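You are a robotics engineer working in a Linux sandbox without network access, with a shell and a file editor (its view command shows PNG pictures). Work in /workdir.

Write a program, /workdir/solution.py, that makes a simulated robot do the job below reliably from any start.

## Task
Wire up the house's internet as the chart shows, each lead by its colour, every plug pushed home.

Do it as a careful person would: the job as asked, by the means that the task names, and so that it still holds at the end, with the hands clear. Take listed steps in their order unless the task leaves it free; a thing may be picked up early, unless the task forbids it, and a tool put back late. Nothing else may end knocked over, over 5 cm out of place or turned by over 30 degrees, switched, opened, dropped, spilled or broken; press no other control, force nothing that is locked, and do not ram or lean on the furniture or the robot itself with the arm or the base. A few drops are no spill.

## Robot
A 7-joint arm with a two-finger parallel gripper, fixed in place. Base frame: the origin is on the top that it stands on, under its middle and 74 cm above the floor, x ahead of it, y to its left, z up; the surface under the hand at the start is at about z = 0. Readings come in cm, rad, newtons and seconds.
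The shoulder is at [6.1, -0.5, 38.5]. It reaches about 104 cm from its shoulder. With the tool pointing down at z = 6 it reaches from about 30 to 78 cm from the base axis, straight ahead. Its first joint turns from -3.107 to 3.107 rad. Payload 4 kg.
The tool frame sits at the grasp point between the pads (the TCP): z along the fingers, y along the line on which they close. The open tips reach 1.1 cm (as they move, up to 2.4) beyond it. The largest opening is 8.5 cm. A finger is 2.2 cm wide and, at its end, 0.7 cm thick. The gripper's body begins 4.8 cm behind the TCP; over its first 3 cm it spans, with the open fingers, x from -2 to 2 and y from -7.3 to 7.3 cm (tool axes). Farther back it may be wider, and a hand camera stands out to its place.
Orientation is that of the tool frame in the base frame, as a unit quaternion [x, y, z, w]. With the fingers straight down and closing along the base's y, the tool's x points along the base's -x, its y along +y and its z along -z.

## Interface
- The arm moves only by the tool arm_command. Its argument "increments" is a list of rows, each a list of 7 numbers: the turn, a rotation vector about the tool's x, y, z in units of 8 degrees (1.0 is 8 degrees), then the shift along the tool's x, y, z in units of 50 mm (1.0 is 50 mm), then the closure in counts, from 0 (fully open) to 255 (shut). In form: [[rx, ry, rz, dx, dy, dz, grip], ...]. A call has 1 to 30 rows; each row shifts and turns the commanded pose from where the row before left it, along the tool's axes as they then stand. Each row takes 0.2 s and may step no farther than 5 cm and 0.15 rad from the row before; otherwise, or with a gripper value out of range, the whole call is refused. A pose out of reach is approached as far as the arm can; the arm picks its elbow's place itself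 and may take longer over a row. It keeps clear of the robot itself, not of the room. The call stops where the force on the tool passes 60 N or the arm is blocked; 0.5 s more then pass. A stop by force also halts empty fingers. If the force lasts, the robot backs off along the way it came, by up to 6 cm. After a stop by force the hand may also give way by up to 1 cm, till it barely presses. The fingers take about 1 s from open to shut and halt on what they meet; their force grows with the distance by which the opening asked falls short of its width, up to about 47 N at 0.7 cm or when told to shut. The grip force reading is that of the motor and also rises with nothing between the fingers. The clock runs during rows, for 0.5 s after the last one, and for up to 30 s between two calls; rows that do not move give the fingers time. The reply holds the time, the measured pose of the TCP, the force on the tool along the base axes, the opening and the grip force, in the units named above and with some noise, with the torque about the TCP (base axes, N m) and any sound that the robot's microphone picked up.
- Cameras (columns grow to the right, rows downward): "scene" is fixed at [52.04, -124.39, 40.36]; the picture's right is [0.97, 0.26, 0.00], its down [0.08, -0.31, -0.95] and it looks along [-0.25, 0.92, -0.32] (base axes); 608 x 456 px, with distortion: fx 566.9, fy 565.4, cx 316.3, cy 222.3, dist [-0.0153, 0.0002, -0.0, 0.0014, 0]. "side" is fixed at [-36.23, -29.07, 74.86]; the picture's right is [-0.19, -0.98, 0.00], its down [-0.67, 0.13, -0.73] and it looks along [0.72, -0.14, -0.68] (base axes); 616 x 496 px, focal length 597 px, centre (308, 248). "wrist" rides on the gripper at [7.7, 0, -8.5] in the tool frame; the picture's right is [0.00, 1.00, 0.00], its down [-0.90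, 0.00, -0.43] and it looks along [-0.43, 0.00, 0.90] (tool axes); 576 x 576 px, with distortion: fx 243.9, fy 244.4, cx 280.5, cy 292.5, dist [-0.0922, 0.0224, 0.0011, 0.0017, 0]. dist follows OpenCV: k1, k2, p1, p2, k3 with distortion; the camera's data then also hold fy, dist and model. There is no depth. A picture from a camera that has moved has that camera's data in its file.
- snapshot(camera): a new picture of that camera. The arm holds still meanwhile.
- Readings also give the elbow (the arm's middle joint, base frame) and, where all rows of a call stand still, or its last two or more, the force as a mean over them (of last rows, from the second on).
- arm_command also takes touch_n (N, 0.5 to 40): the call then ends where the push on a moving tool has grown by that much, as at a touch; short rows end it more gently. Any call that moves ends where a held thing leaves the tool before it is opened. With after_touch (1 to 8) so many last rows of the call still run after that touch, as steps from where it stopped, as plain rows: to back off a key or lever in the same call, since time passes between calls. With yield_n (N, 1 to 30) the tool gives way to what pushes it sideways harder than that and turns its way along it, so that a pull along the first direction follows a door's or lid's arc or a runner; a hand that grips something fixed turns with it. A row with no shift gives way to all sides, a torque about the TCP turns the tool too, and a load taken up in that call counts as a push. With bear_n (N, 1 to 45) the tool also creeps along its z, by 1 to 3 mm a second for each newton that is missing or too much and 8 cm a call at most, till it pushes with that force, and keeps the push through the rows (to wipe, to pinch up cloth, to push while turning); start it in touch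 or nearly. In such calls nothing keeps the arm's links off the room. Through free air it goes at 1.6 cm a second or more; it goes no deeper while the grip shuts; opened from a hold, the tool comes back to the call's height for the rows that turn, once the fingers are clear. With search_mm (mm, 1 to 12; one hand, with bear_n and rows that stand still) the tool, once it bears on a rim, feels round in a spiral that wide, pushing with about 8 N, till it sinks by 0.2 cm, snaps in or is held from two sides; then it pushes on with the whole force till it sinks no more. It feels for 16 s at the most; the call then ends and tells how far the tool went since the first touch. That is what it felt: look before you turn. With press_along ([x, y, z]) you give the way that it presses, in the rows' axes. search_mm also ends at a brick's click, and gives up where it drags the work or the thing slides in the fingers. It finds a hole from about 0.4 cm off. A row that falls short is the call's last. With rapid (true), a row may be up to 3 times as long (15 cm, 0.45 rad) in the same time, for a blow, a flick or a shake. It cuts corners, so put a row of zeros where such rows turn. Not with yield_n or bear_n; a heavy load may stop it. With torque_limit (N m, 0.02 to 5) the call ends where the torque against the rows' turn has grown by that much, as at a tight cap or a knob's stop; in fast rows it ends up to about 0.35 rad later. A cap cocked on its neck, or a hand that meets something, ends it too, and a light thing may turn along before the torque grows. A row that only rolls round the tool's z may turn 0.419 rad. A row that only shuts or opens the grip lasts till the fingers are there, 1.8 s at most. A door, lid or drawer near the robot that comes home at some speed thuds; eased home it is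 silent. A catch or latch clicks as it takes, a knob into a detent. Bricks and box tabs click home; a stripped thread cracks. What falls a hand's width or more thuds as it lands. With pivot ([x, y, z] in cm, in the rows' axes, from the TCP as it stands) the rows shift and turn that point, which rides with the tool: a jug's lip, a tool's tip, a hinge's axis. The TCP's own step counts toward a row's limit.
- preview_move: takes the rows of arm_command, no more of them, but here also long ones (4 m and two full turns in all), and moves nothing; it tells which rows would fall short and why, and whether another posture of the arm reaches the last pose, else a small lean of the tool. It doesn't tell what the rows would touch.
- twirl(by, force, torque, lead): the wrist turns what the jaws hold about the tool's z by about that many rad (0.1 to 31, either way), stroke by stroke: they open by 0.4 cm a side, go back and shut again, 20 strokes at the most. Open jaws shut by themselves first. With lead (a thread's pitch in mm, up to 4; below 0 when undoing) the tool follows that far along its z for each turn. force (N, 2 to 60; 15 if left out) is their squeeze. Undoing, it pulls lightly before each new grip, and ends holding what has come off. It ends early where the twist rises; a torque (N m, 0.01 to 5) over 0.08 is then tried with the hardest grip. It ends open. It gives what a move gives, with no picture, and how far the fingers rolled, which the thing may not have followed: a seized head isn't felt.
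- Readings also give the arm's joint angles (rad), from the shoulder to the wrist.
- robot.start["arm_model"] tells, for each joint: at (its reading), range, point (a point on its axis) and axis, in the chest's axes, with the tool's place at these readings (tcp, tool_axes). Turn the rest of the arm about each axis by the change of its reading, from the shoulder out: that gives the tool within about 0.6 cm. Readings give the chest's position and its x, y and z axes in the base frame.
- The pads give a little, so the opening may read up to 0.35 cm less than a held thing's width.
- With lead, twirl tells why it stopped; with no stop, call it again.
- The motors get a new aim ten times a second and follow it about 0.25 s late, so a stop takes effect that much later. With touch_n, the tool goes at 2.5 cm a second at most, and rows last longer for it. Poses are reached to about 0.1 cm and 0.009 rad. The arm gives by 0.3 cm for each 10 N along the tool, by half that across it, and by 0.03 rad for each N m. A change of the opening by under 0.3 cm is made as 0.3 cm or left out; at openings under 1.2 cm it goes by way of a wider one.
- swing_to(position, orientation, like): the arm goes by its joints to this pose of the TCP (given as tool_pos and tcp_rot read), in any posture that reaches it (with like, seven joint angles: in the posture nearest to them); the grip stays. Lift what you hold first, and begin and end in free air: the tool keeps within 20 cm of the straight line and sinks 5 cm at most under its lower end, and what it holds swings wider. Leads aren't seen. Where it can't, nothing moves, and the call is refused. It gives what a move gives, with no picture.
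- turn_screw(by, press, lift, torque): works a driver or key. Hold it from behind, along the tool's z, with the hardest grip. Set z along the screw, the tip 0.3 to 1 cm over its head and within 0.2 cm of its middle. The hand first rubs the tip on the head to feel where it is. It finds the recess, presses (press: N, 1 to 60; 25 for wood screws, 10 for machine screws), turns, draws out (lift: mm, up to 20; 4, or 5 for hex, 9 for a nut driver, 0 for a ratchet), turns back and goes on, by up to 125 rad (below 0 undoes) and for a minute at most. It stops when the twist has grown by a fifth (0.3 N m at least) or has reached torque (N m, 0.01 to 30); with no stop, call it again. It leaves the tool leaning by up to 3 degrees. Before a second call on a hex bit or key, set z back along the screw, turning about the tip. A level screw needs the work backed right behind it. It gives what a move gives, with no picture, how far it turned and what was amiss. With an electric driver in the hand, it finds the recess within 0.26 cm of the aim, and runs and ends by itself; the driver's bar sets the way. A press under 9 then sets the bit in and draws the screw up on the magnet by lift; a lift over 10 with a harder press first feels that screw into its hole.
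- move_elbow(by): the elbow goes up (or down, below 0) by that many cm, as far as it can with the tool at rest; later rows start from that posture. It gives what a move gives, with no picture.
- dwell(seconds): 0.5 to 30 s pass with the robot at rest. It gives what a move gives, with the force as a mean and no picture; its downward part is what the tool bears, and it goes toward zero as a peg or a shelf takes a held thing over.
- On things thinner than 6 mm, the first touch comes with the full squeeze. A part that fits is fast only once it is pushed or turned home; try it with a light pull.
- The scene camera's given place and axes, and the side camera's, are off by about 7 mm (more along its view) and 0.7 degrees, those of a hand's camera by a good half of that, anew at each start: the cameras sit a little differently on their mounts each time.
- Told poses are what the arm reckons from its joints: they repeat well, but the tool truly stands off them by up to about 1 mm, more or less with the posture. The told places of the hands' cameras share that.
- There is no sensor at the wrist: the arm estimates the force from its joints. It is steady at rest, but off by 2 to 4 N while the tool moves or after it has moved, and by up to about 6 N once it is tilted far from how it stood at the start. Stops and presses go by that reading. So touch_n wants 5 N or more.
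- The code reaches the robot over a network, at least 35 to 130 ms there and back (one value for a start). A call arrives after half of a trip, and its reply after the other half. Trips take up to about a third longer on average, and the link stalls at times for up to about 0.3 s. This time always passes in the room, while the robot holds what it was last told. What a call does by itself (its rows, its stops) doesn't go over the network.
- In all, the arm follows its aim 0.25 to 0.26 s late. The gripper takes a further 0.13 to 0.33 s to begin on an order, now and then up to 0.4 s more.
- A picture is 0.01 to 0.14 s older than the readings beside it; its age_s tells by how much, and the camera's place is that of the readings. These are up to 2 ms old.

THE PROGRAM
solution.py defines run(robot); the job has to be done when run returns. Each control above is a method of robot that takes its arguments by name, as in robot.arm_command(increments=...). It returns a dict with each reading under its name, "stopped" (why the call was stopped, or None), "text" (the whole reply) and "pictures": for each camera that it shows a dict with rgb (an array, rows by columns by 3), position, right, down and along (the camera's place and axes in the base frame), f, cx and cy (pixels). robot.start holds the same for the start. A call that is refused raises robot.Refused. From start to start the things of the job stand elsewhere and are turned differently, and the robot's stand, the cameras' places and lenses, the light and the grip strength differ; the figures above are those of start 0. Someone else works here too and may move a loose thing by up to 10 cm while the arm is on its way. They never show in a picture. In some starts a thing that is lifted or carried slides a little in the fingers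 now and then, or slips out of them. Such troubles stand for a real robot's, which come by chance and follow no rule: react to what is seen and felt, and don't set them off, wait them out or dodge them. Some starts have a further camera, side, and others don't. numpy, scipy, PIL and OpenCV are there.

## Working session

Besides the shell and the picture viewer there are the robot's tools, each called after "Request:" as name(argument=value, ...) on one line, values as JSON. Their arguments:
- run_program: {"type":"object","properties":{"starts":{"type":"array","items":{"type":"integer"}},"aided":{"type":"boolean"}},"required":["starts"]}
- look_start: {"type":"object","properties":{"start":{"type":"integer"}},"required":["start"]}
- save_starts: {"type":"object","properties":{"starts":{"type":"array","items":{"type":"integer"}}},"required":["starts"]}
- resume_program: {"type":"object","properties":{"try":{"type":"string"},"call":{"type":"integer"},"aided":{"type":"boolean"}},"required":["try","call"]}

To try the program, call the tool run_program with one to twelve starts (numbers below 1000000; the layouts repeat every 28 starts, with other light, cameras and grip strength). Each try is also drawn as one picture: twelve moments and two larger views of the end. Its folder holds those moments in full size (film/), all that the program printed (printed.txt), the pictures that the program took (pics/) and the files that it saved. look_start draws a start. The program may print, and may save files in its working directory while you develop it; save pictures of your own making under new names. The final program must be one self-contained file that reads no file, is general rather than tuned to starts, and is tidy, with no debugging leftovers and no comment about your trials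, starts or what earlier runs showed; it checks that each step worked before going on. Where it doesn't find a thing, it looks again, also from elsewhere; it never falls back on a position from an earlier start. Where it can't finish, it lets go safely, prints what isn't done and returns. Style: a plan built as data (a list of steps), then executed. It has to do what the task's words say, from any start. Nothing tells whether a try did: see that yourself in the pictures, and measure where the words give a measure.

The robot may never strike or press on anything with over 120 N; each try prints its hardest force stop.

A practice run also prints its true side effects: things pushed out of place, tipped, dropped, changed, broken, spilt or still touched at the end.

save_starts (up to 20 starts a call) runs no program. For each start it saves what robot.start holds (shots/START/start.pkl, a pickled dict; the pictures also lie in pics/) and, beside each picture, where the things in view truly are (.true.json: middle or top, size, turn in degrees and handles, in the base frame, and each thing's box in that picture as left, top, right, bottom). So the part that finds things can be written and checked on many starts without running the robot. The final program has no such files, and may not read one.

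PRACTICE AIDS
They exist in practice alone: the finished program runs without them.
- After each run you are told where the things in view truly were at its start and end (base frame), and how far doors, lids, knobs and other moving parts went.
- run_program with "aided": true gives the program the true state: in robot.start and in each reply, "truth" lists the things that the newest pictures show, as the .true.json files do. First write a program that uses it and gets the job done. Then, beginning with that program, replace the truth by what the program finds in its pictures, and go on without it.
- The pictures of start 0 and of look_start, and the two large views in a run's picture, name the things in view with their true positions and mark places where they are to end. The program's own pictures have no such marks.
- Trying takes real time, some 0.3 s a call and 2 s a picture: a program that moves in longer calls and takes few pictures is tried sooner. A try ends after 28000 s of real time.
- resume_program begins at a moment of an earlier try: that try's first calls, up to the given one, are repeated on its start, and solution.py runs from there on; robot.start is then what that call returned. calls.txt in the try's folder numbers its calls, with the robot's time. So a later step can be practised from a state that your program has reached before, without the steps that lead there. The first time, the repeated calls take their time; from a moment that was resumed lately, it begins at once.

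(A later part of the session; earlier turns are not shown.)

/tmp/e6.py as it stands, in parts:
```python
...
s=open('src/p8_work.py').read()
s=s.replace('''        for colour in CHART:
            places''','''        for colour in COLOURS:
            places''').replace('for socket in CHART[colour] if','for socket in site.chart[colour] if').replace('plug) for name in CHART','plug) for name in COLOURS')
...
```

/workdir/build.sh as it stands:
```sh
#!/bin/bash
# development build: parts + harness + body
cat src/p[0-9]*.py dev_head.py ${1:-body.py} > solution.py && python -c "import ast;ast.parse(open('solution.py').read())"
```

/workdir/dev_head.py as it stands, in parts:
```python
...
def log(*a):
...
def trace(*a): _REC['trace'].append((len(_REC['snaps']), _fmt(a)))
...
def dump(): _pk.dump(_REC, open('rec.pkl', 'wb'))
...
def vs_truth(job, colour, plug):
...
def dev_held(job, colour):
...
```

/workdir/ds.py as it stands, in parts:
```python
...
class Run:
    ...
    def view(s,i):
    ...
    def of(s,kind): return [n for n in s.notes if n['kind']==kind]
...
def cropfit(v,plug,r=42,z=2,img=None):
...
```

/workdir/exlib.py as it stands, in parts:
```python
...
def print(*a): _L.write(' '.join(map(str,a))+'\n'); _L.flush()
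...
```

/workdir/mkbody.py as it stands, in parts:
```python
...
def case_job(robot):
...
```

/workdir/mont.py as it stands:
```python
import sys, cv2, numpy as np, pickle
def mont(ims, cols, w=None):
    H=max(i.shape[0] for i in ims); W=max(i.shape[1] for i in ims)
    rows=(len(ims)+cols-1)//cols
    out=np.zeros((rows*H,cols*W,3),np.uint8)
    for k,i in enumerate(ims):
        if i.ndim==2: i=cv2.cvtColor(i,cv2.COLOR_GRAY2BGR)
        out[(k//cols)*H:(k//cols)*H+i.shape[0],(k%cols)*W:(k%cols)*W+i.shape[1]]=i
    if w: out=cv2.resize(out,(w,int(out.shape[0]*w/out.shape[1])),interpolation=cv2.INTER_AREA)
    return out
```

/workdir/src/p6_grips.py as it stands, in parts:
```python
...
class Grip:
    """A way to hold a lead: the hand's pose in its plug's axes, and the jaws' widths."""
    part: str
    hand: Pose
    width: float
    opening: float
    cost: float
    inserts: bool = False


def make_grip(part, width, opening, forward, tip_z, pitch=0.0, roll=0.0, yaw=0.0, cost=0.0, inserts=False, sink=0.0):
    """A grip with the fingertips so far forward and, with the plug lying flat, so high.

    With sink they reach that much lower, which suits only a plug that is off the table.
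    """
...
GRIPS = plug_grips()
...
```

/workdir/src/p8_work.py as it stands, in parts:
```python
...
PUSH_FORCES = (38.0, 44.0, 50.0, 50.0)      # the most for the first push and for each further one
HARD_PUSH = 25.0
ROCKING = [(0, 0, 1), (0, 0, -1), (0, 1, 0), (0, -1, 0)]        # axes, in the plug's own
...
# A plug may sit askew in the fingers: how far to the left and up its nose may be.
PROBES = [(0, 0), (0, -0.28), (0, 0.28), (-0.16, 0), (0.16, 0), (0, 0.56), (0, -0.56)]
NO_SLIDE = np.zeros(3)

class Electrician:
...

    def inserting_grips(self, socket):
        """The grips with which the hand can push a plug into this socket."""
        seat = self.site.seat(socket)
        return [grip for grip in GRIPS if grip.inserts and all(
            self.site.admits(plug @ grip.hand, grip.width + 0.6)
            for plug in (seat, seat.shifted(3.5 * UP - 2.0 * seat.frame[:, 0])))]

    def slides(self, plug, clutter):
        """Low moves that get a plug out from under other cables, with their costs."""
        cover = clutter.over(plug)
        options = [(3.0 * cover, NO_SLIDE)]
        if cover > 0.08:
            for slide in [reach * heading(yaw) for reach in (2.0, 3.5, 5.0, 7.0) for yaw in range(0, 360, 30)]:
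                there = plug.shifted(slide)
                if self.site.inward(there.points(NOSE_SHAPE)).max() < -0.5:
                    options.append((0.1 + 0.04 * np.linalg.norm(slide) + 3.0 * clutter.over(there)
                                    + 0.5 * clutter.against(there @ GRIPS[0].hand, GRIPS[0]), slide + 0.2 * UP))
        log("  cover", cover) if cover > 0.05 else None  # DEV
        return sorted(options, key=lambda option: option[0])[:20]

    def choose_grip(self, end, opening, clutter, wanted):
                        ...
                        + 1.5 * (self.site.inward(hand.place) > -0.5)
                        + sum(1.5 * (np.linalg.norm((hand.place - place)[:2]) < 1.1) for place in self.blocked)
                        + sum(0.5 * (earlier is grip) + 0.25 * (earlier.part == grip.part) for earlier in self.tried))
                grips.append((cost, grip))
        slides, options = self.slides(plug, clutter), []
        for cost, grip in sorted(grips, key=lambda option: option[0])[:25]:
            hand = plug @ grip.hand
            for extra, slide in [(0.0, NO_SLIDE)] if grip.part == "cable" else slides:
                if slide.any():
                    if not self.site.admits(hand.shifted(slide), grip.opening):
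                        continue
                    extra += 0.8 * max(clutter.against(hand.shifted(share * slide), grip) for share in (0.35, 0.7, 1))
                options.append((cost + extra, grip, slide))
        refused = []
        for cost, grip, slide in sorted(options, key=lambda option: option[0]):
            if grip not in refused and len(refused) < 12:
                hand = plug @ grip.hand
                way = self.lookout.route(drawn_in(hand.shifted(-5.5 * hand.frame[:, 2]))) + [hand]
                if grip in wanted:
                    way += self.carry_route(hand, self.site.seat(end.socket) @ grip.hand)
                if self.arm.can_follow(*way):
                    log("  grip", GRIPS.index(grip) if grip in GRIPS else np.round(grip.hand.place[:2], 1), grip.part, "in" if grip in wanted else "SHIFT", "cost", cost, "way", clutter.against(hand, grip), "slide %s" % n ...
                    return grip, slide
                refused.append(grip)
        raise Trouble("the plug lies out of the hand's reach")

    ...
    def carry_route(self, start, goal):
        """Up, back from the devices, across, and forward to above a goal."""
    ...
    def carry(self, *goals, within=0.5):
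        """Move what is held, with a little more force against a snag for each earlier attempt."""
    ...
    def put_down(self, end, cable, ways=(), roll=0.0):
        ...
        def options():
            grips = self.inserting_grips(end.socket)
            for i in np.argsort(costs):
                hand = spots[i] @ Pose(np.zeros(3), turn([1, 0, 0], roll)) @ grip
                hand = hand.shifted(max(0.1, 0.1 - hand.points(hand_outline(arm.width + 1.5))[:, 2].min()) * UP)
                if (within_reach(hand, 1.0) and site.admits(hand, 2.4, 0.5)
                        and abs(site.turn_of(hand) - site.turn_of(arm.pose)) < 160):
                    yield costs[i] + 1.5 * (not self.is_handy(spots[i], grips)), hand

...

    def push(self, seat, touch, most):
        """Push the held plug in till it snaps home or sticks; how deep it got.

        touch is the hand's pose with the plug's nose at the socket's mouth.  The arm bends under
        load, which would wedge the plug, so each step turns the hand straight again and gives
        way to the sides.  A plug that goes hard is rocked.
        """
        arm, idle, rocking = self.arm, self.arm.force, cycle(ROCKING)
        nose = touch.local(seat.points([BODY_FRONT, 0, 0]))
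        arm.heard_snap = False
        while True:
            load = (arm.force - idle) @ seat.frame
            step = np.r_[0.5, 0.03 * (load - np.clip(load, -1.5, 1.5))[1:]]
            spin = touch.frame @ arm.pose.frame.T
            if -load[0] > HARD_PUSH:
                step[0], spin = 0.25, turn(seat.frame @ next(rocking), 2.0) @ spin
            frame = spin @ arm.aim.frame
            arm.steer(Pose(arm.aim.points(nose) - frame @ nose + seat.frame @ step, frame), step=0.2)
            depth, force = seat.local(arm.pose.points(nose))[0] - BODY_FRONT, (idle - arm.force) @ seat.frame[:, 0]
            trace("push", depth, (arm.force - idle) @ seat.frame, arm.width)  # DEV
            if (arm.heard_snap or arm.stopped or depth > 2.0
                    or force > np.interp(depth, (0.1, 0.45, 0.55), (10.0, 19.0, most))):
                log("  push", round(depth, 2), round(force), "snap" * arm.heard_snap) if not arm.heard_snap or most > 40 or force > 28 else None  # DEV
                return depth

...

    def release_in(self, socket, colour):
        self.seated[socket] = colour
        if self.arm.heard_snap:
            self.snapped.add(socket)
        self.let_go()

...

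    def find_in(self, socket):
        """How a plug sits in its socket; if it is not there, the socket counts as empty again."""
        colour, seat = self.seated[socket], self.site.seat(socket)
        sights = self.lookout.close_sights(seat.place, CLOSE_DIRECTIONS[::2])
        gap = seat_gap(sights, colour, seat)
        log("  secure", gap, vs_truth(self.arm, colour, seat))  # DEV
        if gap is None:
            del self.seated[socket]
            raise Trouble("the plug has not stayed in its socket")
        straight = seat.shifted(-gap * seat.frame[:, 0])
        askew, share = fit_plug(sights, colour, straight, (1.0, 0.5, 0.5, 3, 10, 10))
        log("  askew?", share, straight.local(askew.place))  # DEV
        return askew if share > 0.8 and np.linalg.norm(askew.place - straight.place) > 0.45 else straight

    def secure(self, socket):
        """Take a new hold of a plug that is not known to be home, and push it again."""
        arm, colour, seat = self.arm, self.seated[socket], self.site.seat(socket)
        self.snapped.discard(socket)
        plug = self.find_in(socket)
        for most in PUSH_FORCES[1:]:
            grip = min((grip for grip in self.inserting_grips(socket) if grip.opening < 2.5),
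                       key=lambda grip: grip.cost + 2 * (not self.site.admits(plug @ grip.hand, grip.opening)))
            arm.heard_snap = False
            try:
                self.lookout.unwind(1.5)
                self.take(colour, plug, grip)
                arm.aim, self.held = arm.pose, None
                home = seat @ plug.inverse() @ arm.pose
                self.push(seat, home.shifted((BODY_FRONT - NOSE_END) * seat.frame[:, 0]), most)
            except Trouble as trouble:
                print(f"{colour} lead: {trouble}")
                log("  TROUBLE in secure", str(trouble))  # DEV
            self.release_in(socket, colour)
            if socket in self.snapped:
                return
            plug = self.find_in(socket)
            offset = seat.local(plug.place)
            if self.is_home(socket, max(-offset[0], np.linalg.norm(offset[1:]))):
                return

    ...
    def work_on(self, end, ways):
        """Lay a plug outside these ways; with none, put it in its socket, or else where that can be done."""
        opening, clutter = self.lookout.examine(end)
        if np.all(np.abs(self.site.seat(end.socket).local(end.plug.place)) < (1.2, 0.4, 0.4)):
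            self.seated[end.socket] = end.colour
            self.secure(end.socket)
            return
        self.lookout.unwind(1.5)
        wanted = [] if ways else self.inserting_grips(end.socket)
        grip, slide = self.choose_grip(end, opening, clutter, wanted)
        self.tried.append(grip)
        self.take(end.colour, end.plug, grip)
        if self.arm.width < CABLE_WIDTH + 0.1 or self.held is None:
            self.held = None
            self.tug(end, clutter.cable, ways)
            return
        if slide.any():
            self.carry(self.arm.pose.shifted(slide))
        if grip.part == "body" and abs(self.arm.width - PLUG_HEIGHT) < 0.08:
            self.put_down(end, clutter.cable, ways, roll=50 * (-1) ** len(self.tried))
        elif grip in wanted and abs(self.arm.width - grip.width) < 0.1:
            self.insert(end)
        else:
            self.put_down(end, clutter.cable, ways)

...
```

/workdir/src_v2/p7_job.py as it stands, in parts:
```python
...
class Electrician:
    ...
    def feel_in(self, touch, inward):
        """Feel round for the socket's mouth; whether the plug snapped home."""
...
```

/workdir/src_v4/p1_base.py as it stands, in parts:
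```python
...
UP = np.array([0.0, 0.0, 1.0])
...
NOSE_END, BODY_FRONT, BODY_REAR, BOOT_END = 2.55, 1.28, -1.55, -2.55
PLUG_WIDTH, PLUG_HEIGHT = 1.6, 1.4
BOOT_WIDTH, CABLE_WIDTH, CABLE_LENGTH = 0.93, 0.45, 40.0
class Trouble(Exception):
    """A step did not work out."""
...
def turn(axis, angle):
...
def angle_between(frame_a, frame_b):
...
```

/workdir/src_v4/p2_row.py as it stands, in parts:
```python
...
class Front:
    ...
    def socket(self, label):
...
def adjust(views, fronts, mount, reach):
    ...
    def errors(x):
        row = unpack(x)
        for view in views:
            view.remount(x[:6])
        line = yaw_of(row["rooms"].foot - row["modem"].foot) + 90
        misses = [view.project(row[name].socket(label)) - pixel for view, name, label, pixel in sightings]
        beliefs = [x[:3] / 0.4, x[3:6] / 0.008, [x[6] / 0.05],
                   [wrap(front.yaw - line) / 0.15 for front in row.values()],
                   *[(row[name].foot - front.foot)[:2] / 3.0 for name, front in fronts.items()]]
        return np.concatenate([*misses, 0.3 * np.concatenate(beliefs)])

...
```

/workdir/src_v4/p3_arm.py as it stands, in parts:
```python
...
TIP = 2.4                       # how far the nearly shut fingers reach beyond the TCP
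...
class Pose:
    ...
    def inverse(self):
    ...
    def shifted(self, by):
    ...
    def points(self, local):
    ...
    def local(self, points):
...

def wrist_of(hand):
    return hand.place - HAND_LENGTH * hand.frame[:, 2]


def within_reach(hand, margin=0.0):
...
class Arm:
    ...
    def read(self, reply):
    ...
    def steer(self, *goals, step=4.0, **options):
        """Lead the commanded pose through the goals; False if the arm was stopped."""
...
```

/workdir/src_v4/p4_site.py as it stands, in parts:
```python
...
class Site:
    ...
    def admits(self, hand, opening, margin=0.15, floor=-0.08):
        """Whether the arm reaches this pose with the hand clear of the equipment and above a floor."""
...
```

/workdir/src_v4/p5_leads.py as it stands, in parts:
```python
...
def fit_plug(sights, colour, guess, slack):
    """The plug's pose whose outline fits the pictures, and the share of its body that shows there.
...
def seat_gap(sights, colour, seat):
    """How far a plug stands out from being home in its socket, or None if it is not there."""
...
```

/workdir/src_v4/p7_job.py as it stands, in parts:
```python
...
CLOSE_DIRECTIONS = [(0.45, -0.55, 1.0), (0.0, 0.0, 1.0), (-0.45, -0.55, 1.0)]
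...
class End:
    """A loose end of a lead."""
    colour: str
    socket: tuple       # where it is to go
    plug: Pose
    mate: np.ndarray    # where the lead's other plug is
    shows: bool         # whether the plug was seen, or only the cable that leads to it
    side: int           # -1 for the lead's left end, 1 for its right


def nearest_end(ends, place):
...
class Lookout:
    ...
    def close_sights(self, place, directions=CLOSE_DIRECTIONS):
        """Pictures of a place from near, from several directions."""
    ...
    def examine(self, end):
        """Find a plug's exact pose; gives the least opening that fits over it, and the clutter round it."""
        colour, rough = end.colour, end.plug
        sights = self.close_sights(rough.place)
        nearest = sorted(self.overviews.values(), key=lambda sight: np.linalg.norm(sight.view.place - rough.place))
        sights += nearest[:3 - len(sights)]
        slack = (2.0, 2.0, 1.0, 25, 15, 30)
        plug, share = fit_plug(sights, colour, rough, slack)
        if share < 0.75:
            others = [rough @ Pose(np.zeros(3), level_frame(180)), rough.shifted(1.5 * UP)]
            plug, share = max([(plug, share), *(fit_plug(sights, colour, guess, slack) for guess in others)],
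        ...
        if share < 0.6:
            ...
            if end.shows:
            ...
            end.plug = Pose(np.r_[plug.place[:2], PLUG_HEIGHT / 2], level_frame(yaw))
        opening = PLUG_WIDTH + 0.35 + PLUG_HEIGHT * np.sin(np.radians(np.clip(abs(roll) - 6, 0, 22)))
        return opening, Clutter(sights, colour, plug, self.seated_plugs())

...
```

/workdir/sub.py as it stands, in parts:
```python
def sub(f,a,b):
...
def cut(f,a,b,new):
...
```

```bash
cd /workdir && rm -rf src_v5 && cp -r src src_v5 && cat sub.py && cat > /tmp/e4.py <<'E'
import sys; sys.path.insert(0,'.')
from sub import *
sub('p2','[x[6] / 0.05]','[x[6] / 0.025]')
cut('p8','    def push(self, seat, touch, most):','    def release_in(','''    def feel_in(self, seat, touch):
        """Bring the nose into the socket's mouth with a light push, and twist it if it catches.

        Gives the hand's pose at the mouth as it went in, or None.
        """
        arm, idle, inward = self.arm, self.arm.force, seat.frame[:, 0]
        nose = touch.local(seat.points([BODY_FRONT, 0, 0]))

        def depth():
            return seat.local(arm.pose.points(nose))[0] - BODY_FRONT

        while depth() < ENTERED and (idle - arm.force) @ inward < LIGHT_PUSH and not arm.stopped:
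            arm.steer(arm.aim.shifted(0.4 * inward), step=0.2)
        pressed, caught, twisted = arm.aim, depth(), touch
        for twist in TWISTS:
            if depth() >= min(ENTERED, caught + 0.2):
                break
            spin = seat @ rolled(twist) @ seat.inverse()
            if self.site.admits(spin @ pressed, arm.width) and within_reach((spin @ touch).shifted(1.3 * inward)):
                twisted = spin @ touch
                arm.steer(spin @ pressed, step=0.5)
                trace("twist", twist, depth(), (arm.force - idle) @ seat.frame)  # DEV
        log("  felt", round(caught, 2), round(depth(), 2), round(angle_between(twisted.frame, touch.frame))) if caught < ENTERED else None  # DEV
        return twisted if depth() >= min(ENTERED, caught + 0.2) else None

    def push(self, seat, touch, most, idle):
        """Push the held plug in till it snaps home or sticks; how deep it got.

        touch is the hand's pose with the plug's nose at the socket's mouth.  The arm bends under
        load, which would wedge the plug, so each step turns the hand straight again and gives
        way to the sides.  A plug that goes hard is rocked.
        """
        arm, rocking = self.arm, cycle(ROCKING)
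        nose = touch.local(seat.points([BODY_FRONT, 0, 0]))
        while True:
            load = (arm.force - idle) @ seat.frame
            step = np.r_[0.5, 0.03 * (load - np.clip(load, -1.5, 1.5))[1:]]
            spin = touch.frame @ arm.pose.frame.T
            if -load[0] > HARD_PUSH:
                step[0], spin = 0.25, turn(seat.frame @ next(rocking), 2.0) @ spin
            frame = spin @ arm.aim.frame
            arm.steer(Pose(arm.aim.points(nose) - frame @ nose + seat.frame @ step, frame), step=0.2)
            depth, force = seat.local(arm.pose.points(nose))[0] - BODY_FRONT, (idle - arm.force) @ seat.frame[:, 0]
            trace("push", depth, (arm.force - idle) @ seat.frame, arm.width)  # DEV
            if (arm.heard_snap or arm.stopped or depth > 2.0
                    or force > np.interp(depth, (0.1, 0.45, 0.55), (10.0, 19.0, most))):
                log("  push", round(depth, 2), round(force), "snap" * arm.heard_snap) if not arm.heard_snap or most > 40 or force > 28 else None  # DEV
                return depth

    def insert(self, end, grip):
        """Bring the held plug to its socket, feel for the mouth, and push it in."""
        arm, seat = self.arm, self.site.seat(end.socket)
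        inward, pivot = seat.frame[:, 0], self.held.local([0, 0, TIP - 0.4]) * [1, 0, 0]
        self.carry(*self.carry_route(arm.pose, seat @ self.held.inverse()), within=0.1)
        dev_held(self, end.colour)  # DEV
        arm.heard_snap = False
        for left, up in PROBES[grip.part]:
            spin = turn([0, -1, 0], np.degrees(up / (NOSE_END - pivot[0])))
            home = seat @ (self.held @ Pose(pivot - spin @ pivot + [0, left, 0], spin)).inverse()
            touch = home.shifted((BODY_FRONT - NOSE_END) * inward)
            ready = touch.shifted(-0.6 * inward)
            if up and not self.site.admits(home, arm.width):
                continue
            self.carry(ready, within=0.04)
            idle = arm.force
            if grip.part == "boot":
                touch = self.feel_in(seat, touch)
            if touch and self.push(seat, touch, PUSH_FORCES[0], idle) > 0.5 or arm.heard_snap or arm.width < CABLE_WIDTH + 0.1:
                log("  probe", left, up) if left or up else None  # DEV
                self.release_in(end.socket, end.colour)
                if end.socket not in self.snapped:
                    self.secure(end.socket)
                return
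            arm.steer(ready, step=0.4)
        raise Trouble("the plug does not go in")

''')
sub('p8','''PROBES = [(0, 0), (0, -0.28), (0, 0.28), (-0.16, 0), (0.16, 0), (0, 0.56), (0, -0.56)]
''','''PROBES = {"body": [(0, 0), (0, -0.28), (0, 0.28), (-0.16, 0), (0.16, 0), (0, 0.56), (0, -0.56)],
          "boot": [(0, 0), (0, 0.22), (0.19, 0.1), (-0.19, 0.1), (0.19, -0.12), (-0.19, -0.12), (0, -0.24),
                   (0, 0.48), (0.38, 0), (-0.38, 0), (0, -0.5)]}
TWISTS = (2, 4, 6, 9, 3, -3, -6, -9)        # about a plug's length
LIGHT_PUSH, ENTERED = 5.5, 0.4
''')
sub('p8','self.push(seat, home.shifted((BODY_FRONT - NOSE_END) * seat.frame[:, 0]), most)','self.push(seat, home.shifted((BODY_FRONT - NOSE_END) * seat.frame[:, 0]), most, arm.force)')
sub('p8','self.insert(end)','self.insert(end, grip)')
sub('p3','''def wrist_of(hand):''','''def rolled(angle):
    """A turn about a pose's first axis."""
    return Pose(np.zeros(3), turn([1, 0, 0], angle))


def wrist_of(hand):''')
sub('p8','spots[i] @ Pose(np.zeros(3), turn([1, 0, 0], roll)) @ grip','spots[i] @ rolled(roll) @ grip')
E
python /tmp/e4.py; cat > /tmp/b2.py <<'E'
def run(robot):
    job,c=case_job(robot)
    end=End(c['colour'],c['sock'],None,None,True,1)
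    job.secure=lambda s: print('SECURE')
    job.let_go=lambda: None
    try: job.insert(end,GRIPS[c['grip']])
    except Trouble as t: print(t)
    print(job.snapped, job.arm.width); dump()
    print(open('log.txt').read()[-900:])
E
python mkbody.py /tmp/b2.py && ./build.sh body_x.py
```

```text
def sub(f,a,b):
    f=f if '/' in f else __import__('glob').glob('src/%s*.py'%f)[0]
    s=open(f).read(); assert s.count(a)==1,(f,a,s.count(a)); open(f,'w').write(s.replace(a,b))
def cut(f,a,b,new):
    f=f if '/' in f else __import__('glob').glob('src/%s*.py'%f)[0]
    s=open(f).read(); i=s.index(a); j=s.index(b,i) if b else len(s); open(f,'w').write(s[:i]+new+s[j:])
```

Request:
resume_program(try="031_start607", call=245)

```text
start 607: the program ran to its end; ended at 348 s after 44 calls; force stops 0; side effects: net grey lead b is still touched; picture: runs/036_start607/film.png
truly, at the start (base frame, cm): yellow lead middle [7.6, -39.5, 0.5]; yellow plug middle [17.4, -32.6, 0.7], turned -77.0 degrees; yellow plug middle [20.7, -39.4, 0.7], turned -73.0 degrees; blue lead middle [32.9, -64.5, 0.4]; blue plug middle [36.5, -52.4, 0.7], turned -35.0 degrees; blue plug middle [43.0, -57.0, 0.7], turned -35.0 degrees; green lead middle [4.2, -32.0, 0.5]; green plug middle [10.3, -20.8, 0.7], turned -44.0 degrees; green plug middle [13.6, -25.3, 0.7], turned -33.0 degrees; red lead middle [38.6, -74.3, 0.4]; red plug middle [37.2, -61.8, 0.7], turned -11.0 degrees; red plug middle [45.0, -63.4, 0.7], turned -12.0 degrees; grey lead middle [26.9, -53.4, 0.4]; grey plug middle [27.7, -40.9, 0.7], turned -22.0 degrees; grey plug middle [35.1, -43.9, 0.7], turned -22.0 degrees; wiring chart middle [45.8, -17.1, 13.3], turned -39.0 degrees
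truly, at the end (base frame, cm): yellow lead middle [15.1, -38.4, 1.4]; yellow plug middle [19.7, -28.3, 0.7], turned -52.0 degrees; yellow plug middle [27.4, -32.0, 3.4], turned -45.0 degrees; blue lead middle [34.8, -59.9, 1.0]; blue plug middle [33.7, -47.8, 0.7], turned -21.0 degrees; blue plug middle [46.9, -51.5, 3.4], turned -45.0 degrees; green lead middle [7.7, -33.2, 0.5]; green plug middle [10.1, -20.9, 0.7], turned -33.0 degrees; green plug middle [15.8, -24.1, 0.8], turned -22.0 degrees; red lead middle [26.8, -76.4, -0.4]; red plug middle [31.4, -64.3, 0.7], turned -31.0 degrees; red plug middle [33.4, -68.1, 1.2], turned -17.0 degrees; grey lead middle [39.5, -60.7, 1.4]; grey plug middle [31.0, -44.0, 0.7], turned 13.0 degrees; grey plug middle [56.2, -60.8, 3.5], turned -45.0 degrees
031_start607 ('rooms', '106') 20 FAIL
{('rooms', '106')} 0.94
  felt 0.12 0.1 9
  felt 0.09 0.08 9
  felt 0.29 0.4 9
    [44 arm_] heard: snap
  probe 0.19 0.1
```

Request:
resume_program(try="030_start565", call=288)

```text
start 565: the program ran to its end; ended at 389 s after 23 calls; force stops 0; side effects: net grey lead b is still touched; picture: runs/037_start565/film.png
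truly, at the start (base frame, cm): yellow lead middle [26.0, -45.6, 0.5]; yellow plug middle [31.4, -34.2, 0.7], turned -44.0 degrees; yellow plug middle [37.2, -39.8, 0.7], turned -44.0 degrees; blue lead middle [36.7, -57.4, 0.4]; blue plug middle [45.4, -48.2, 0.7], turned -62.0 degrees; blue plug middle [49.1, -55.3, 0.7], turned -62.0 degrees; green lead middle [3.7, -32.1, 0.4]; green plug middle [13.8, -24.7, 0.7], turned -72.0 degrees; green plug middle [16.3, -32.3, 0.7], turned -72.0 degrees; red lead middle [45.5, -69.2, 0.4]; red plug middle [53.6, -59.6, 0.7], turned -59.0 degrees; red plug middle [57.8, -66.4, 0.7], turned -59.0 degrees; grey lead middle [27.1, -48.1, 0.4]; grey plug middle [33.5, -37.3, 0.7], turned -49.0 degrees; grey plug middle [38.7, -43.3, 0.7], turned -49.0 degrees; wiring chart middle [62.8, -26.8, 13.3], turned -39.0 degrees
truly, at the end (base frame, cm): yellow lead middle [22.4, -42.5, 1.4]; yellow plug middle [14.0, -35.8, 0.7], turned -6.0 degrees; yellow plug middle [30.9, -28.5, 3.4], turned -45.0 degrees; blue lead middle [41.2, -58.2, 1.1]; blue plug middle [38.3, -46.3, 0.7], turned -8.0 degrees; blue plug middle [50.4, -48.0, 3.4], turned -45.0 degrees; green lead middle [3.7, -32.1, 0.4]; green plug middle [13.8, -24.7, 0.7], turned -72.0 degrees; green plug middle [16.3, -32.2, 0.7], turned -73.0 degrees; red lead middle [41.1, -74.8, 0.3]; red plug middle [47.6, -66.0, 0.7], turned -61.0 degrees; red plug middle [52.6, -68.2, 0.7], turned -47.0 degrees; grey lead middle [43.3, -57.4, 1.2]; grey plug middle [36.0, -40.6, 0.7], turned 9.0 degrees; grey plug middle [59.7, -57.3, 3.4], turned -46.0 degrees; wiring chart middle [62.8, -26.8, 13.3], turned -39.0 degrees
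030_start565 ('rooms', '106') 20 FAIL
{('rooms', '106')} 0.88
  felt 0.31 0.4 9
    [23 arm_] heard: snap
```

Request:
resume_program(try="031_start591", call=252)

```text
start 591: the program ran to its end; ended at 338 s after 16 calls; force stops 0; side effects: net grey lead b is still touched; net grey lead is still touched; picture: runs/038_start591/film.png
truly, at the start (base frame, cm): yellow lead middle [6.3, -48.4, 0.4]; yellow plug middle [20.2, -48.0, 0.7], turned -102.0 degrees; yellow plug middle [14.7, -56.9, 0.8], turned -108.0 degrees; blue lead middle [34.8, -61.9, 0.4]; blue plug middle [44.4, -53.7, 0.7], turned -68.0 degrees; blue plug middle [47.4, -61.2, 0.7], turned -68.0 degrees; green lead middle [11.4, -39.9, 0.4]; green plug middle [12.9, -27.4, 0.7], turned -25.0 degrees; green plug middle [20.2, -30.9, 0.7], turned -25.0 degrees; red lead middle [48.4, -75.6, 0.4]; red plug middle [55.9, -65.4, 0.7], turned -55.0 degrees; red plug middle [60.5, -72.0, 0.7], turned -55.0 degrees; grey lead middle [23.6, -55.7, 0.4]; grey plug middle [32.8, -47.0, 0.7], turned -64.0 degrees; grey plug middle [36.0, -54.3, 0.7], turned -66.0 degrees; wiring chart middle [66.6, -34.7, 13.3], turned -45.0 degrees
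truly, at the end (base frame, cm): yellow lead middle [18.7, -45.3, 1.1]; yellow plug middle [12.0, -33.6, 0.7], turned -1.0 degrees; yellow plug middle [30.9, -35.6, 3.3], turned -45.0 degrees; blue lead middle [41.3, -65.6, 1.0]; blue plug middle [38.1, -54.1, 0.7], turned -13.0 degrees; blue plug middle [50.4, -55.0, 3.4], turned -44.0 degrees; green lead middle [11.4, -39.9, 0.4]; green plug middle [12.9, -27.4, 0.7], turned -25.0 degrees; green plug middle [20.2, -30.9, 0.7], turned -25.0 degrees; red lead middle [42.6, -82.3, 0.4]; red plug middle [47.9, -72.4, 0.7], turned -52.0 degrees; red plug middle [53.7, -74.8, 0.7], turned -43.0 degrees; grey lead middle [43.5, -66.0, 1.2]; grey plug middle [35.8, -49.9, 0.7], turned 10.0 degrees; grey plug middle [59.7, -64.3, 3.4], turned -46.0 degrees; wiring chart middle [66.6, -34.7, 13.3], turned -45.0 degrees
031_start591 ('rooms', '106') 23 FAIL
{('rooms', '106')} 0.81
  felt -0.05 0.17 9
    [16 arm_] heard: snap
```

Request:
resume_program(try="031_start619", call=508)

```text
start 619: the program ran to its end; ended at 835 s after 175 calls; force stops 0; side effects: net red lead a is still touched; picture: runs/039_start619/film.png
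truly, at the start (base frame, cm): yellow lead middle [6.3, -48.4, 0.4]; yellow plug middle [20.2, -48.0, 0.7], turned -102.0 degrees; yellow plug middle [14.7, -56.9, 0.8], turned -108.0 degrees; blue lead middle [34.8, -61.9, 0.4]; blue plug middle [44.4, -53.7, 0.7], turned -68.0 degrees; blue plug middle [47.4, -61.2, 0.7], turned -68.0 degrees; green lead middle [11.4, -39.9, 0.4]; green plug middle [12.9, -27.4, 0.7], turned -25.0 degrees; green plug middle [20.2, -30.9, 0.7], turned -25.0 degrees; red lead middle [48.4, -75.6, 0.4]; red plug middle [55.9, -65.4, 0.7], turned -55.0 degrees; red plug middle [60.5, -72.0, 0.7], turned -55.0 degrees; grey lead middle [23.6, -55.7, 0.4]; grey plug middle [32.8, -47.0, 0.7], turned -64.0 degrees; grey plug middle [36.0, -54.3, 0.7], turned -66.0 degrees; wiring chart middle [66.6, -34.7, 13.3], turned -45.0 degrees
truly, at the end (base frame, cm): yellow lead middle [20.1, -43.6, 1.1]; yellow plug middle [23.2, -32.6, 0.7], turned -40.0 degrees; yellow plug middle [30.9, -35.5, 3.4], turned -45.0 degrees; blue lead middle [35.2, -54.3, 1.7]; blue plug middle [33.9, -38.5, 3.4], turned -44.0 degrees; blue plug middle [50.4, -55.0, 3.4], turned -45.0 degrees; green lead middle [11.4, -39.9, 0.4]; green plug middle [12.9, -27.4, 0.7], turned -25.0 degrees; green plug middle [20.2, -30.9, 0.7], turned -25.0 degrees; red lead middle [31.1, -59.5, 0.9]; red plug middle [37.1, -44.3, 4.0], turned -42.0 degrees; red plug middle [44.2, -70.3, 0.7], turned -116.0 degrees; grey lead middle [43.6, -59.7, 2.5]; grey plug middle [40.9, -45.6, 3.4], turned -45.0 degrees; grey plug middle [59.7, -64.3, 3.4], turned -47.0 degrees; wiring chart middle [66.6, -34.7, 13.3], turned -45.0 degrees
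031_start619 ('router', '3') 20 FAIL
the plug does not go in
set() 0.89
  felt -0.03 -0.04 9
  felt -0.07 -0.07 9
  felt -0.05 -0.07 9
  felt -0.11 -0.09 9
  felt -0.13 -0.14 9
  felt -0.14 -0.13 9
  felt -0.13 -0.15 9
  felt -0.12 -0.15 9
  felt -0.14 -0.18 9
  felt -0.15 -0.18 9
  felt -0.11 -0.11 9
```

```bash
cd /workdir && cat > /tmp/e5.py <<'E'
import sys; sys.path.insert(0,'.')
from ds import *
r=Run('runs/039_start619')
for n,x in r.rec['trace'][:24]: print(x)
c=r.of('case')[0]['case']
r0=Run('runs/031_start619')
i=c['snap']; s=r0.snaps[i]
hand=Pose(np.array(s['tool'][0],float),Rotation.from_quat(s['tool'][1]).as_matrix())
held=Pose(np.array(c['held'][0]),np.array(c['held'][1])); p=hand@held
v=r0.view(i); im=cropfit(v,p,r=110,z=3)
v2=r0.view(i-1); ex=[n for n in r0.of('examine') if n['snap']<=i][-1]
im2=cropfit(v2,Pose(ex['place'],ex['frame']),r=110,z=3)
cv2.imwrite('tmp/a.png',np.hstack([im2,im]))
E
python /tmp/e5.py; ./lg.sh 031_start619 'red t' 14 | cut -c1-170
```

```text
twist 2 -0.02 [-9.26, 1.35, -0.8]
twist 4 -0.03 [-9.33, 2.26, 2.3]
twist 6 -0.04 [-8.56, 1.63, 0.7]
twist 9 -0.03 [-8.98, 0.78, -0.3]
twist 3 -0.04 [-9.05, 1.42, -1.8]
twist -3 -0.03 [-7.0, 2.19, -0.7]
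twist -6 -0.06 [-8.41, 0.64, 1.4]
twist -9 -0.04 [-8.84, 0.21, 0.5]
twist 2 -0.05 [-7.71, 1.06, 1.4]
twist 4 -0.07 [-7.78, -0.28, -1.1]
twist 6 -0.08 [-5.73, -0.78, -1.1]
twist 9 -0.03 [-5.73, 3.47, 0.5]
twist 3 -0.05 [-5.94, 0.0, 1.2]
twist -3 -0.05 [-7.42, 0.07, 1.0]
twist -6 -0.07 [-6.29, 0.64, -0.2]
twist -9 -0.07 [-7.21, -0.99, 1.1]
twist 2 -0.05 [-8.06, 2.69, 1.6]
twist 4 -0.06 [-8.77, 0.43, 2.0]
twist 6 -0.06 [-10.25, -0.78, 2.4]
twist 9 -0.05 [-8.49, -0.71, 1.9]
twist 3 -0.05 [-9.19, 0.43, 0.3]
twist -3 -0.04 [-9.19, 2.41, 1.1]
twist -6 -0.05 [-6.43, 1.49, 1.6]
twist -9 -0.07 [-8.34, 1.7, 1.1]
red t 241 snap 46 call 197 ASIDE ov2 32,-5,40,-6 ->3 | plug [31.9,-4.7,0.6] [-10,0,-1] | grip 49 boot SHIFT cost 2.1   | spot [22.9,-22.5] -25 c 1.85
grey t 289 snap 54 call 235  ov2 10,-11,3,-8 ->106 | plug [9.9,-10.9,0.6] [-21,-0,2] q 0.83 ok | grip 0 body SHIFT cost 1.6   | spot [12.9,-12] -25 c 1.92
grey t 321 snap 58 call 259  ov2 2,-8,13,-12 ->106 | plug [12.8,-12,0.6] [-26,1,3] q 0.87 TRUE d=[0.01,-0.09,0.17] yaw-0 tilt90 | grip 23 boot in cost 1.36  
grey t 377 snap 65 call 302  ov2 5,-9 ->4 | plug [5.7,-9.1,0.6] [59,1,-8] q 0.89 ok | cover 0.06 | grip 0 body in cost 0.18  
  TROUBLE fingers met something on their way down [6.4,-9.5,3.6]
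grey t 405 snap 71 call 329  ov2 6,-9 ->4 | plug [5.8,-9.1,0.6] [60,-0,-7] q 0.88 ok | grip 1 body in cost 1.95   | held TRUE d=[-0.24,0.03,0.03] yaw-1 tilt90
blue t 465 snap 82 call 384  | traced 42.5 [9.33,-7.67,2.21] ov3 9,-8TRACED ->1 | plug [9.3,-7.6,0.8] [40,7,4] q 0.78 ok | cover 0.67 | grip 3 body in cost 2.8 way 0.6 sl
  TROUBLE arm met resistance on its way [4.9,-6.8,9.7]
blue t 506 snap 86 call 410  ov2 9,-5 ->1 | plug [9.5,-6,2.1] [30,-30,14] q 0.86 TRUE d=[-0.01,-0.09,0.02] yaw-71 tilt119 | cover 0.2 | grip [-9.9,-1.4] cable SHIFT cost 
blue t 543 snap 91 call 438  ov2 12,-12 ->1 | plug [12.1,-12.5,0.7] [1,1,-8] q 0.88 ok | grip 0 body in cost 0.28  
red t 600 snap 101 call 487  ov2 23,-22,32,-19 ->3 | plug [23.2,-21.8,0.6] [-9,2,-2] | grip 20 boot in cost 1.16   | held TRUE d=[0.03,0.17,0.05] yaw+5 tilt88 | push -0.0
  TROUBLE plug does not go in [3.4,-6.1,5.3] | spot [9.9,-12] 0 c 0.71
red t 710 snap 107 call 573  ov2 10,-12,26,-16 ->3 | plug [10.1,-11.8,0.7] [-1,2,-4] | cover 0.05 | grip 0 body in cost 0.16  
red t 757 snap 114 call 613  ov2 25,-15 ->101 | plug [25.2,-15.3,0.6] [-66,2,4] | grip 10 body in cost 0.16  
```

View /workdir/tmp/a.png

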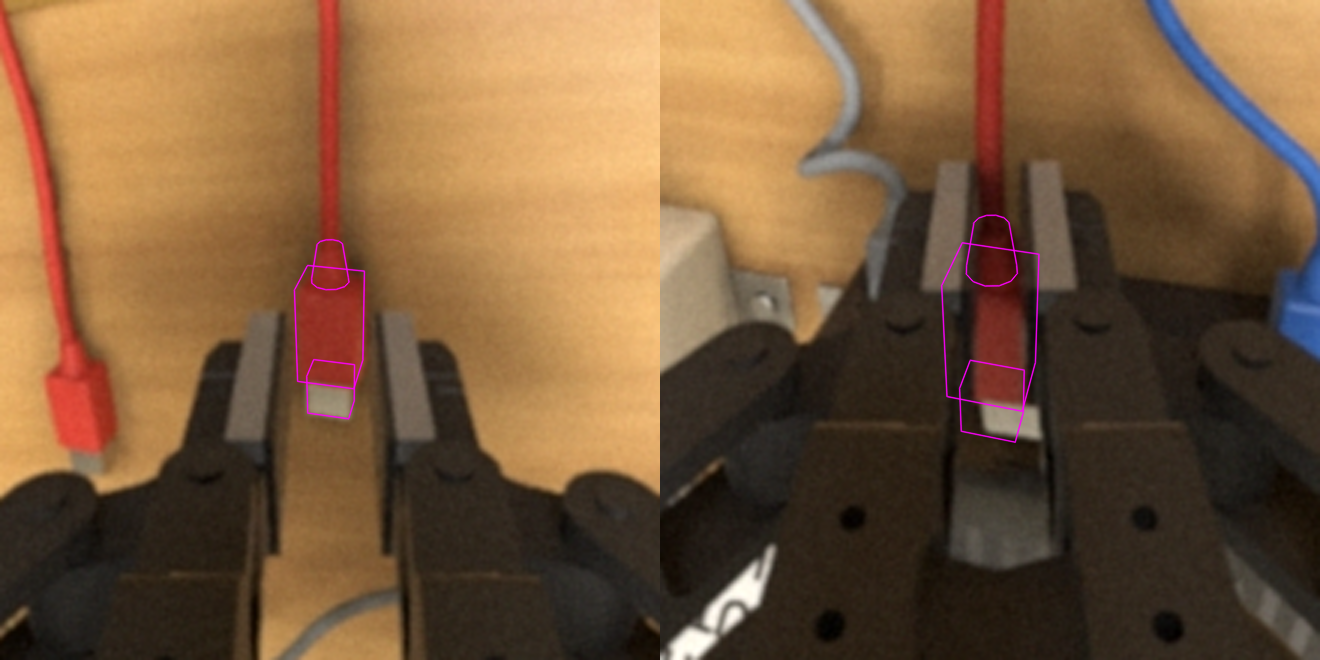

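```bash
cd /workdir && cat > /tmp/e6.py <<'E'
import sys; sys.path.insert(0,'.')
from sub import *
sub('p8','''          "boot": [(0, 0), (0, 0.22), (0.19, 0.1), (-0.19, 0.1), (0.19, -0.12), (-0.19, -0.12), (0, -0.24),
                   (0, 0.48), (0.38, 0), (-0.38, 0), (0, -0.5)]}''','''          "boot": [(0, 0), (0.21, 0.08), (-0.21, 0.08), (0, 0.24), (0, -0.24), (0.3, -0.14), (-0.3, -0.14),
                   (0, 0.48), (0, -0.5)]}''')
sub('p8','''            if grip.part == "boot":
                touch = self.feel_in(seat, touch)
            if touch and self.push(seat, touch, PUSH_FORCES[0], idle) > 0.5 or arm.heard_snap or arm.width < CABLE_WIDTH + 0.1:
''','''            if grip.part == "boot":
                touch = self.feel_in(seat, touch)
            depth = self.push(seat, touch, PUSH_FORCES[0], idle) if touch else 0.0
            if depth > 0.5 or arm.heard_snap or arm.width < CABLE_WIDTH + 0.1:
''')
# plugs that lie rolled
sub('p6','''    inserts: bool = False

''','''    inserts: bool = False

    def setting(self, plug, roll):
        """The hand's pose that sets a plug here, if it lay rolled; fingers on its body have straightened it."""
        return plug @ rolled(0.0 if self.part == "body" else -roll) @ self.hand

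''')
sub('p7','''    side: int           # -1 for the lead's left end, 1 for its right
''','''    side: int           # -1 for the lead's left end, 1 for its right
    roll: float = 0.0   # how far its cable holds the plug turned about its length
''')
sub('p7','''        opening = PLUG_WIDTH + 0.35''','''        end.roll = roll if abs(roll) > 10 else 0.0
        opening = PLUG_WIDTH + 0.35''')
cut('p8','    def inserting_grips(','    def slides(','''    def inserting_grips(self, socket, roll=0.0):
        """The grips with which the hand can push a plug that lies so rolled into this socket."""
        seat = self.site.seat(socket)
        return [grip for grip in GRIPS if grip.inserts and all(
            self.site.admits(grip.setting(plug, roll), grip.width + 0.6)
            for plug in (seat, seat.shifted(3.5 * UP - 2.0 * seat.frame[:, 0])))]

''')
sub('p8','self.carry_route(hand, self.site.seat(end.socket) @ grip.hand)','self.carry_route(hand, grip.setting(self.site.seat(end.socket), end.roll))')
sub('p8','wanted = [] if ways else self.inserting_grips(end.socket)','wanted = [] if ways else self.inserting_grips(end.socket, end.roll)')
sub('p8','''        if slide.any():
            self.carry(self.arm.pose.shifted(slide))
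        if grip.part == "body" and''','''        if grip.part != "body":
            self.held = self.held @ rolled(end.roll)
        if slide.any():
            self.carry(self.arm.pose.shifted(slide))
        if grip.part == "body" and''')
cut('p8','    def find_in(','    def secure(','''    def find_in(self, socket):
        """How a plug sits in its socket; if it is not there, the socket counts as empty again."""
        colour, seat = self.seated[socket], self.site.seat(socket)
        sights = self.lookout.close_sights(seat.place, CLOSE_DIRECTIONS[::2])
        gap = seat_gap(sights, colour, seat)
        log("  secure", gap, vs_truth(self.arm, colour, seat))  # DEV
        if gap is not None:
            straight = seat.shifted(-gap * seat.frame[:, 0])
            askew, share = fit_plug(sights, colour, straight, (1.0, 0.5, 0.5, 3, 10, 10))
            log("  askew?", share, straight.local(askew.place))  # DEV
            if share < 0.8 or np.linalg.norm(askew.place - straight.place) < 0.45:
                return straight
            if np.linalg.norm(straight.local(askew.place)[1:]) < 1.2:
                return askew
        del self.seated[socket]
        raise Trouble("the plug has not stayed in its socket")

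''')
E
python /tmp/e6.py && ./build.sh && python names.py; grep -n "rolled" src/*.py | cut -c1-140
```

```text
unused globals: ['run', '_tm']
long lines: 7
src/p3_arm.py:42:def rolled(angle):
src/p3_arm.py:180:        """How far the upper arm and the forearm are rolled from the plain posture, in rad."""
src/p6_grips.py:14:        """The hand's pose that sets a plug here, if it lay rolled; fingers on its body have straightened it."""
src/p6_grips.py:15:        return plug @ rolled(0.0 if self.part == "body" else -roll) @ self.hand
src/p8_work.py:41:        """The grips with which the hand can push a plug that lies so rolled into this socket."""
src/p8_work.py:196:                hand = spots[i] @ rolled(roll) @ grip
src/p8_work.py:276:            spin = seat @ rolled(twist) @ seat.inverse()
src/p8_work.py:407:            self.held = self.held @ rolled(end.roll)
```

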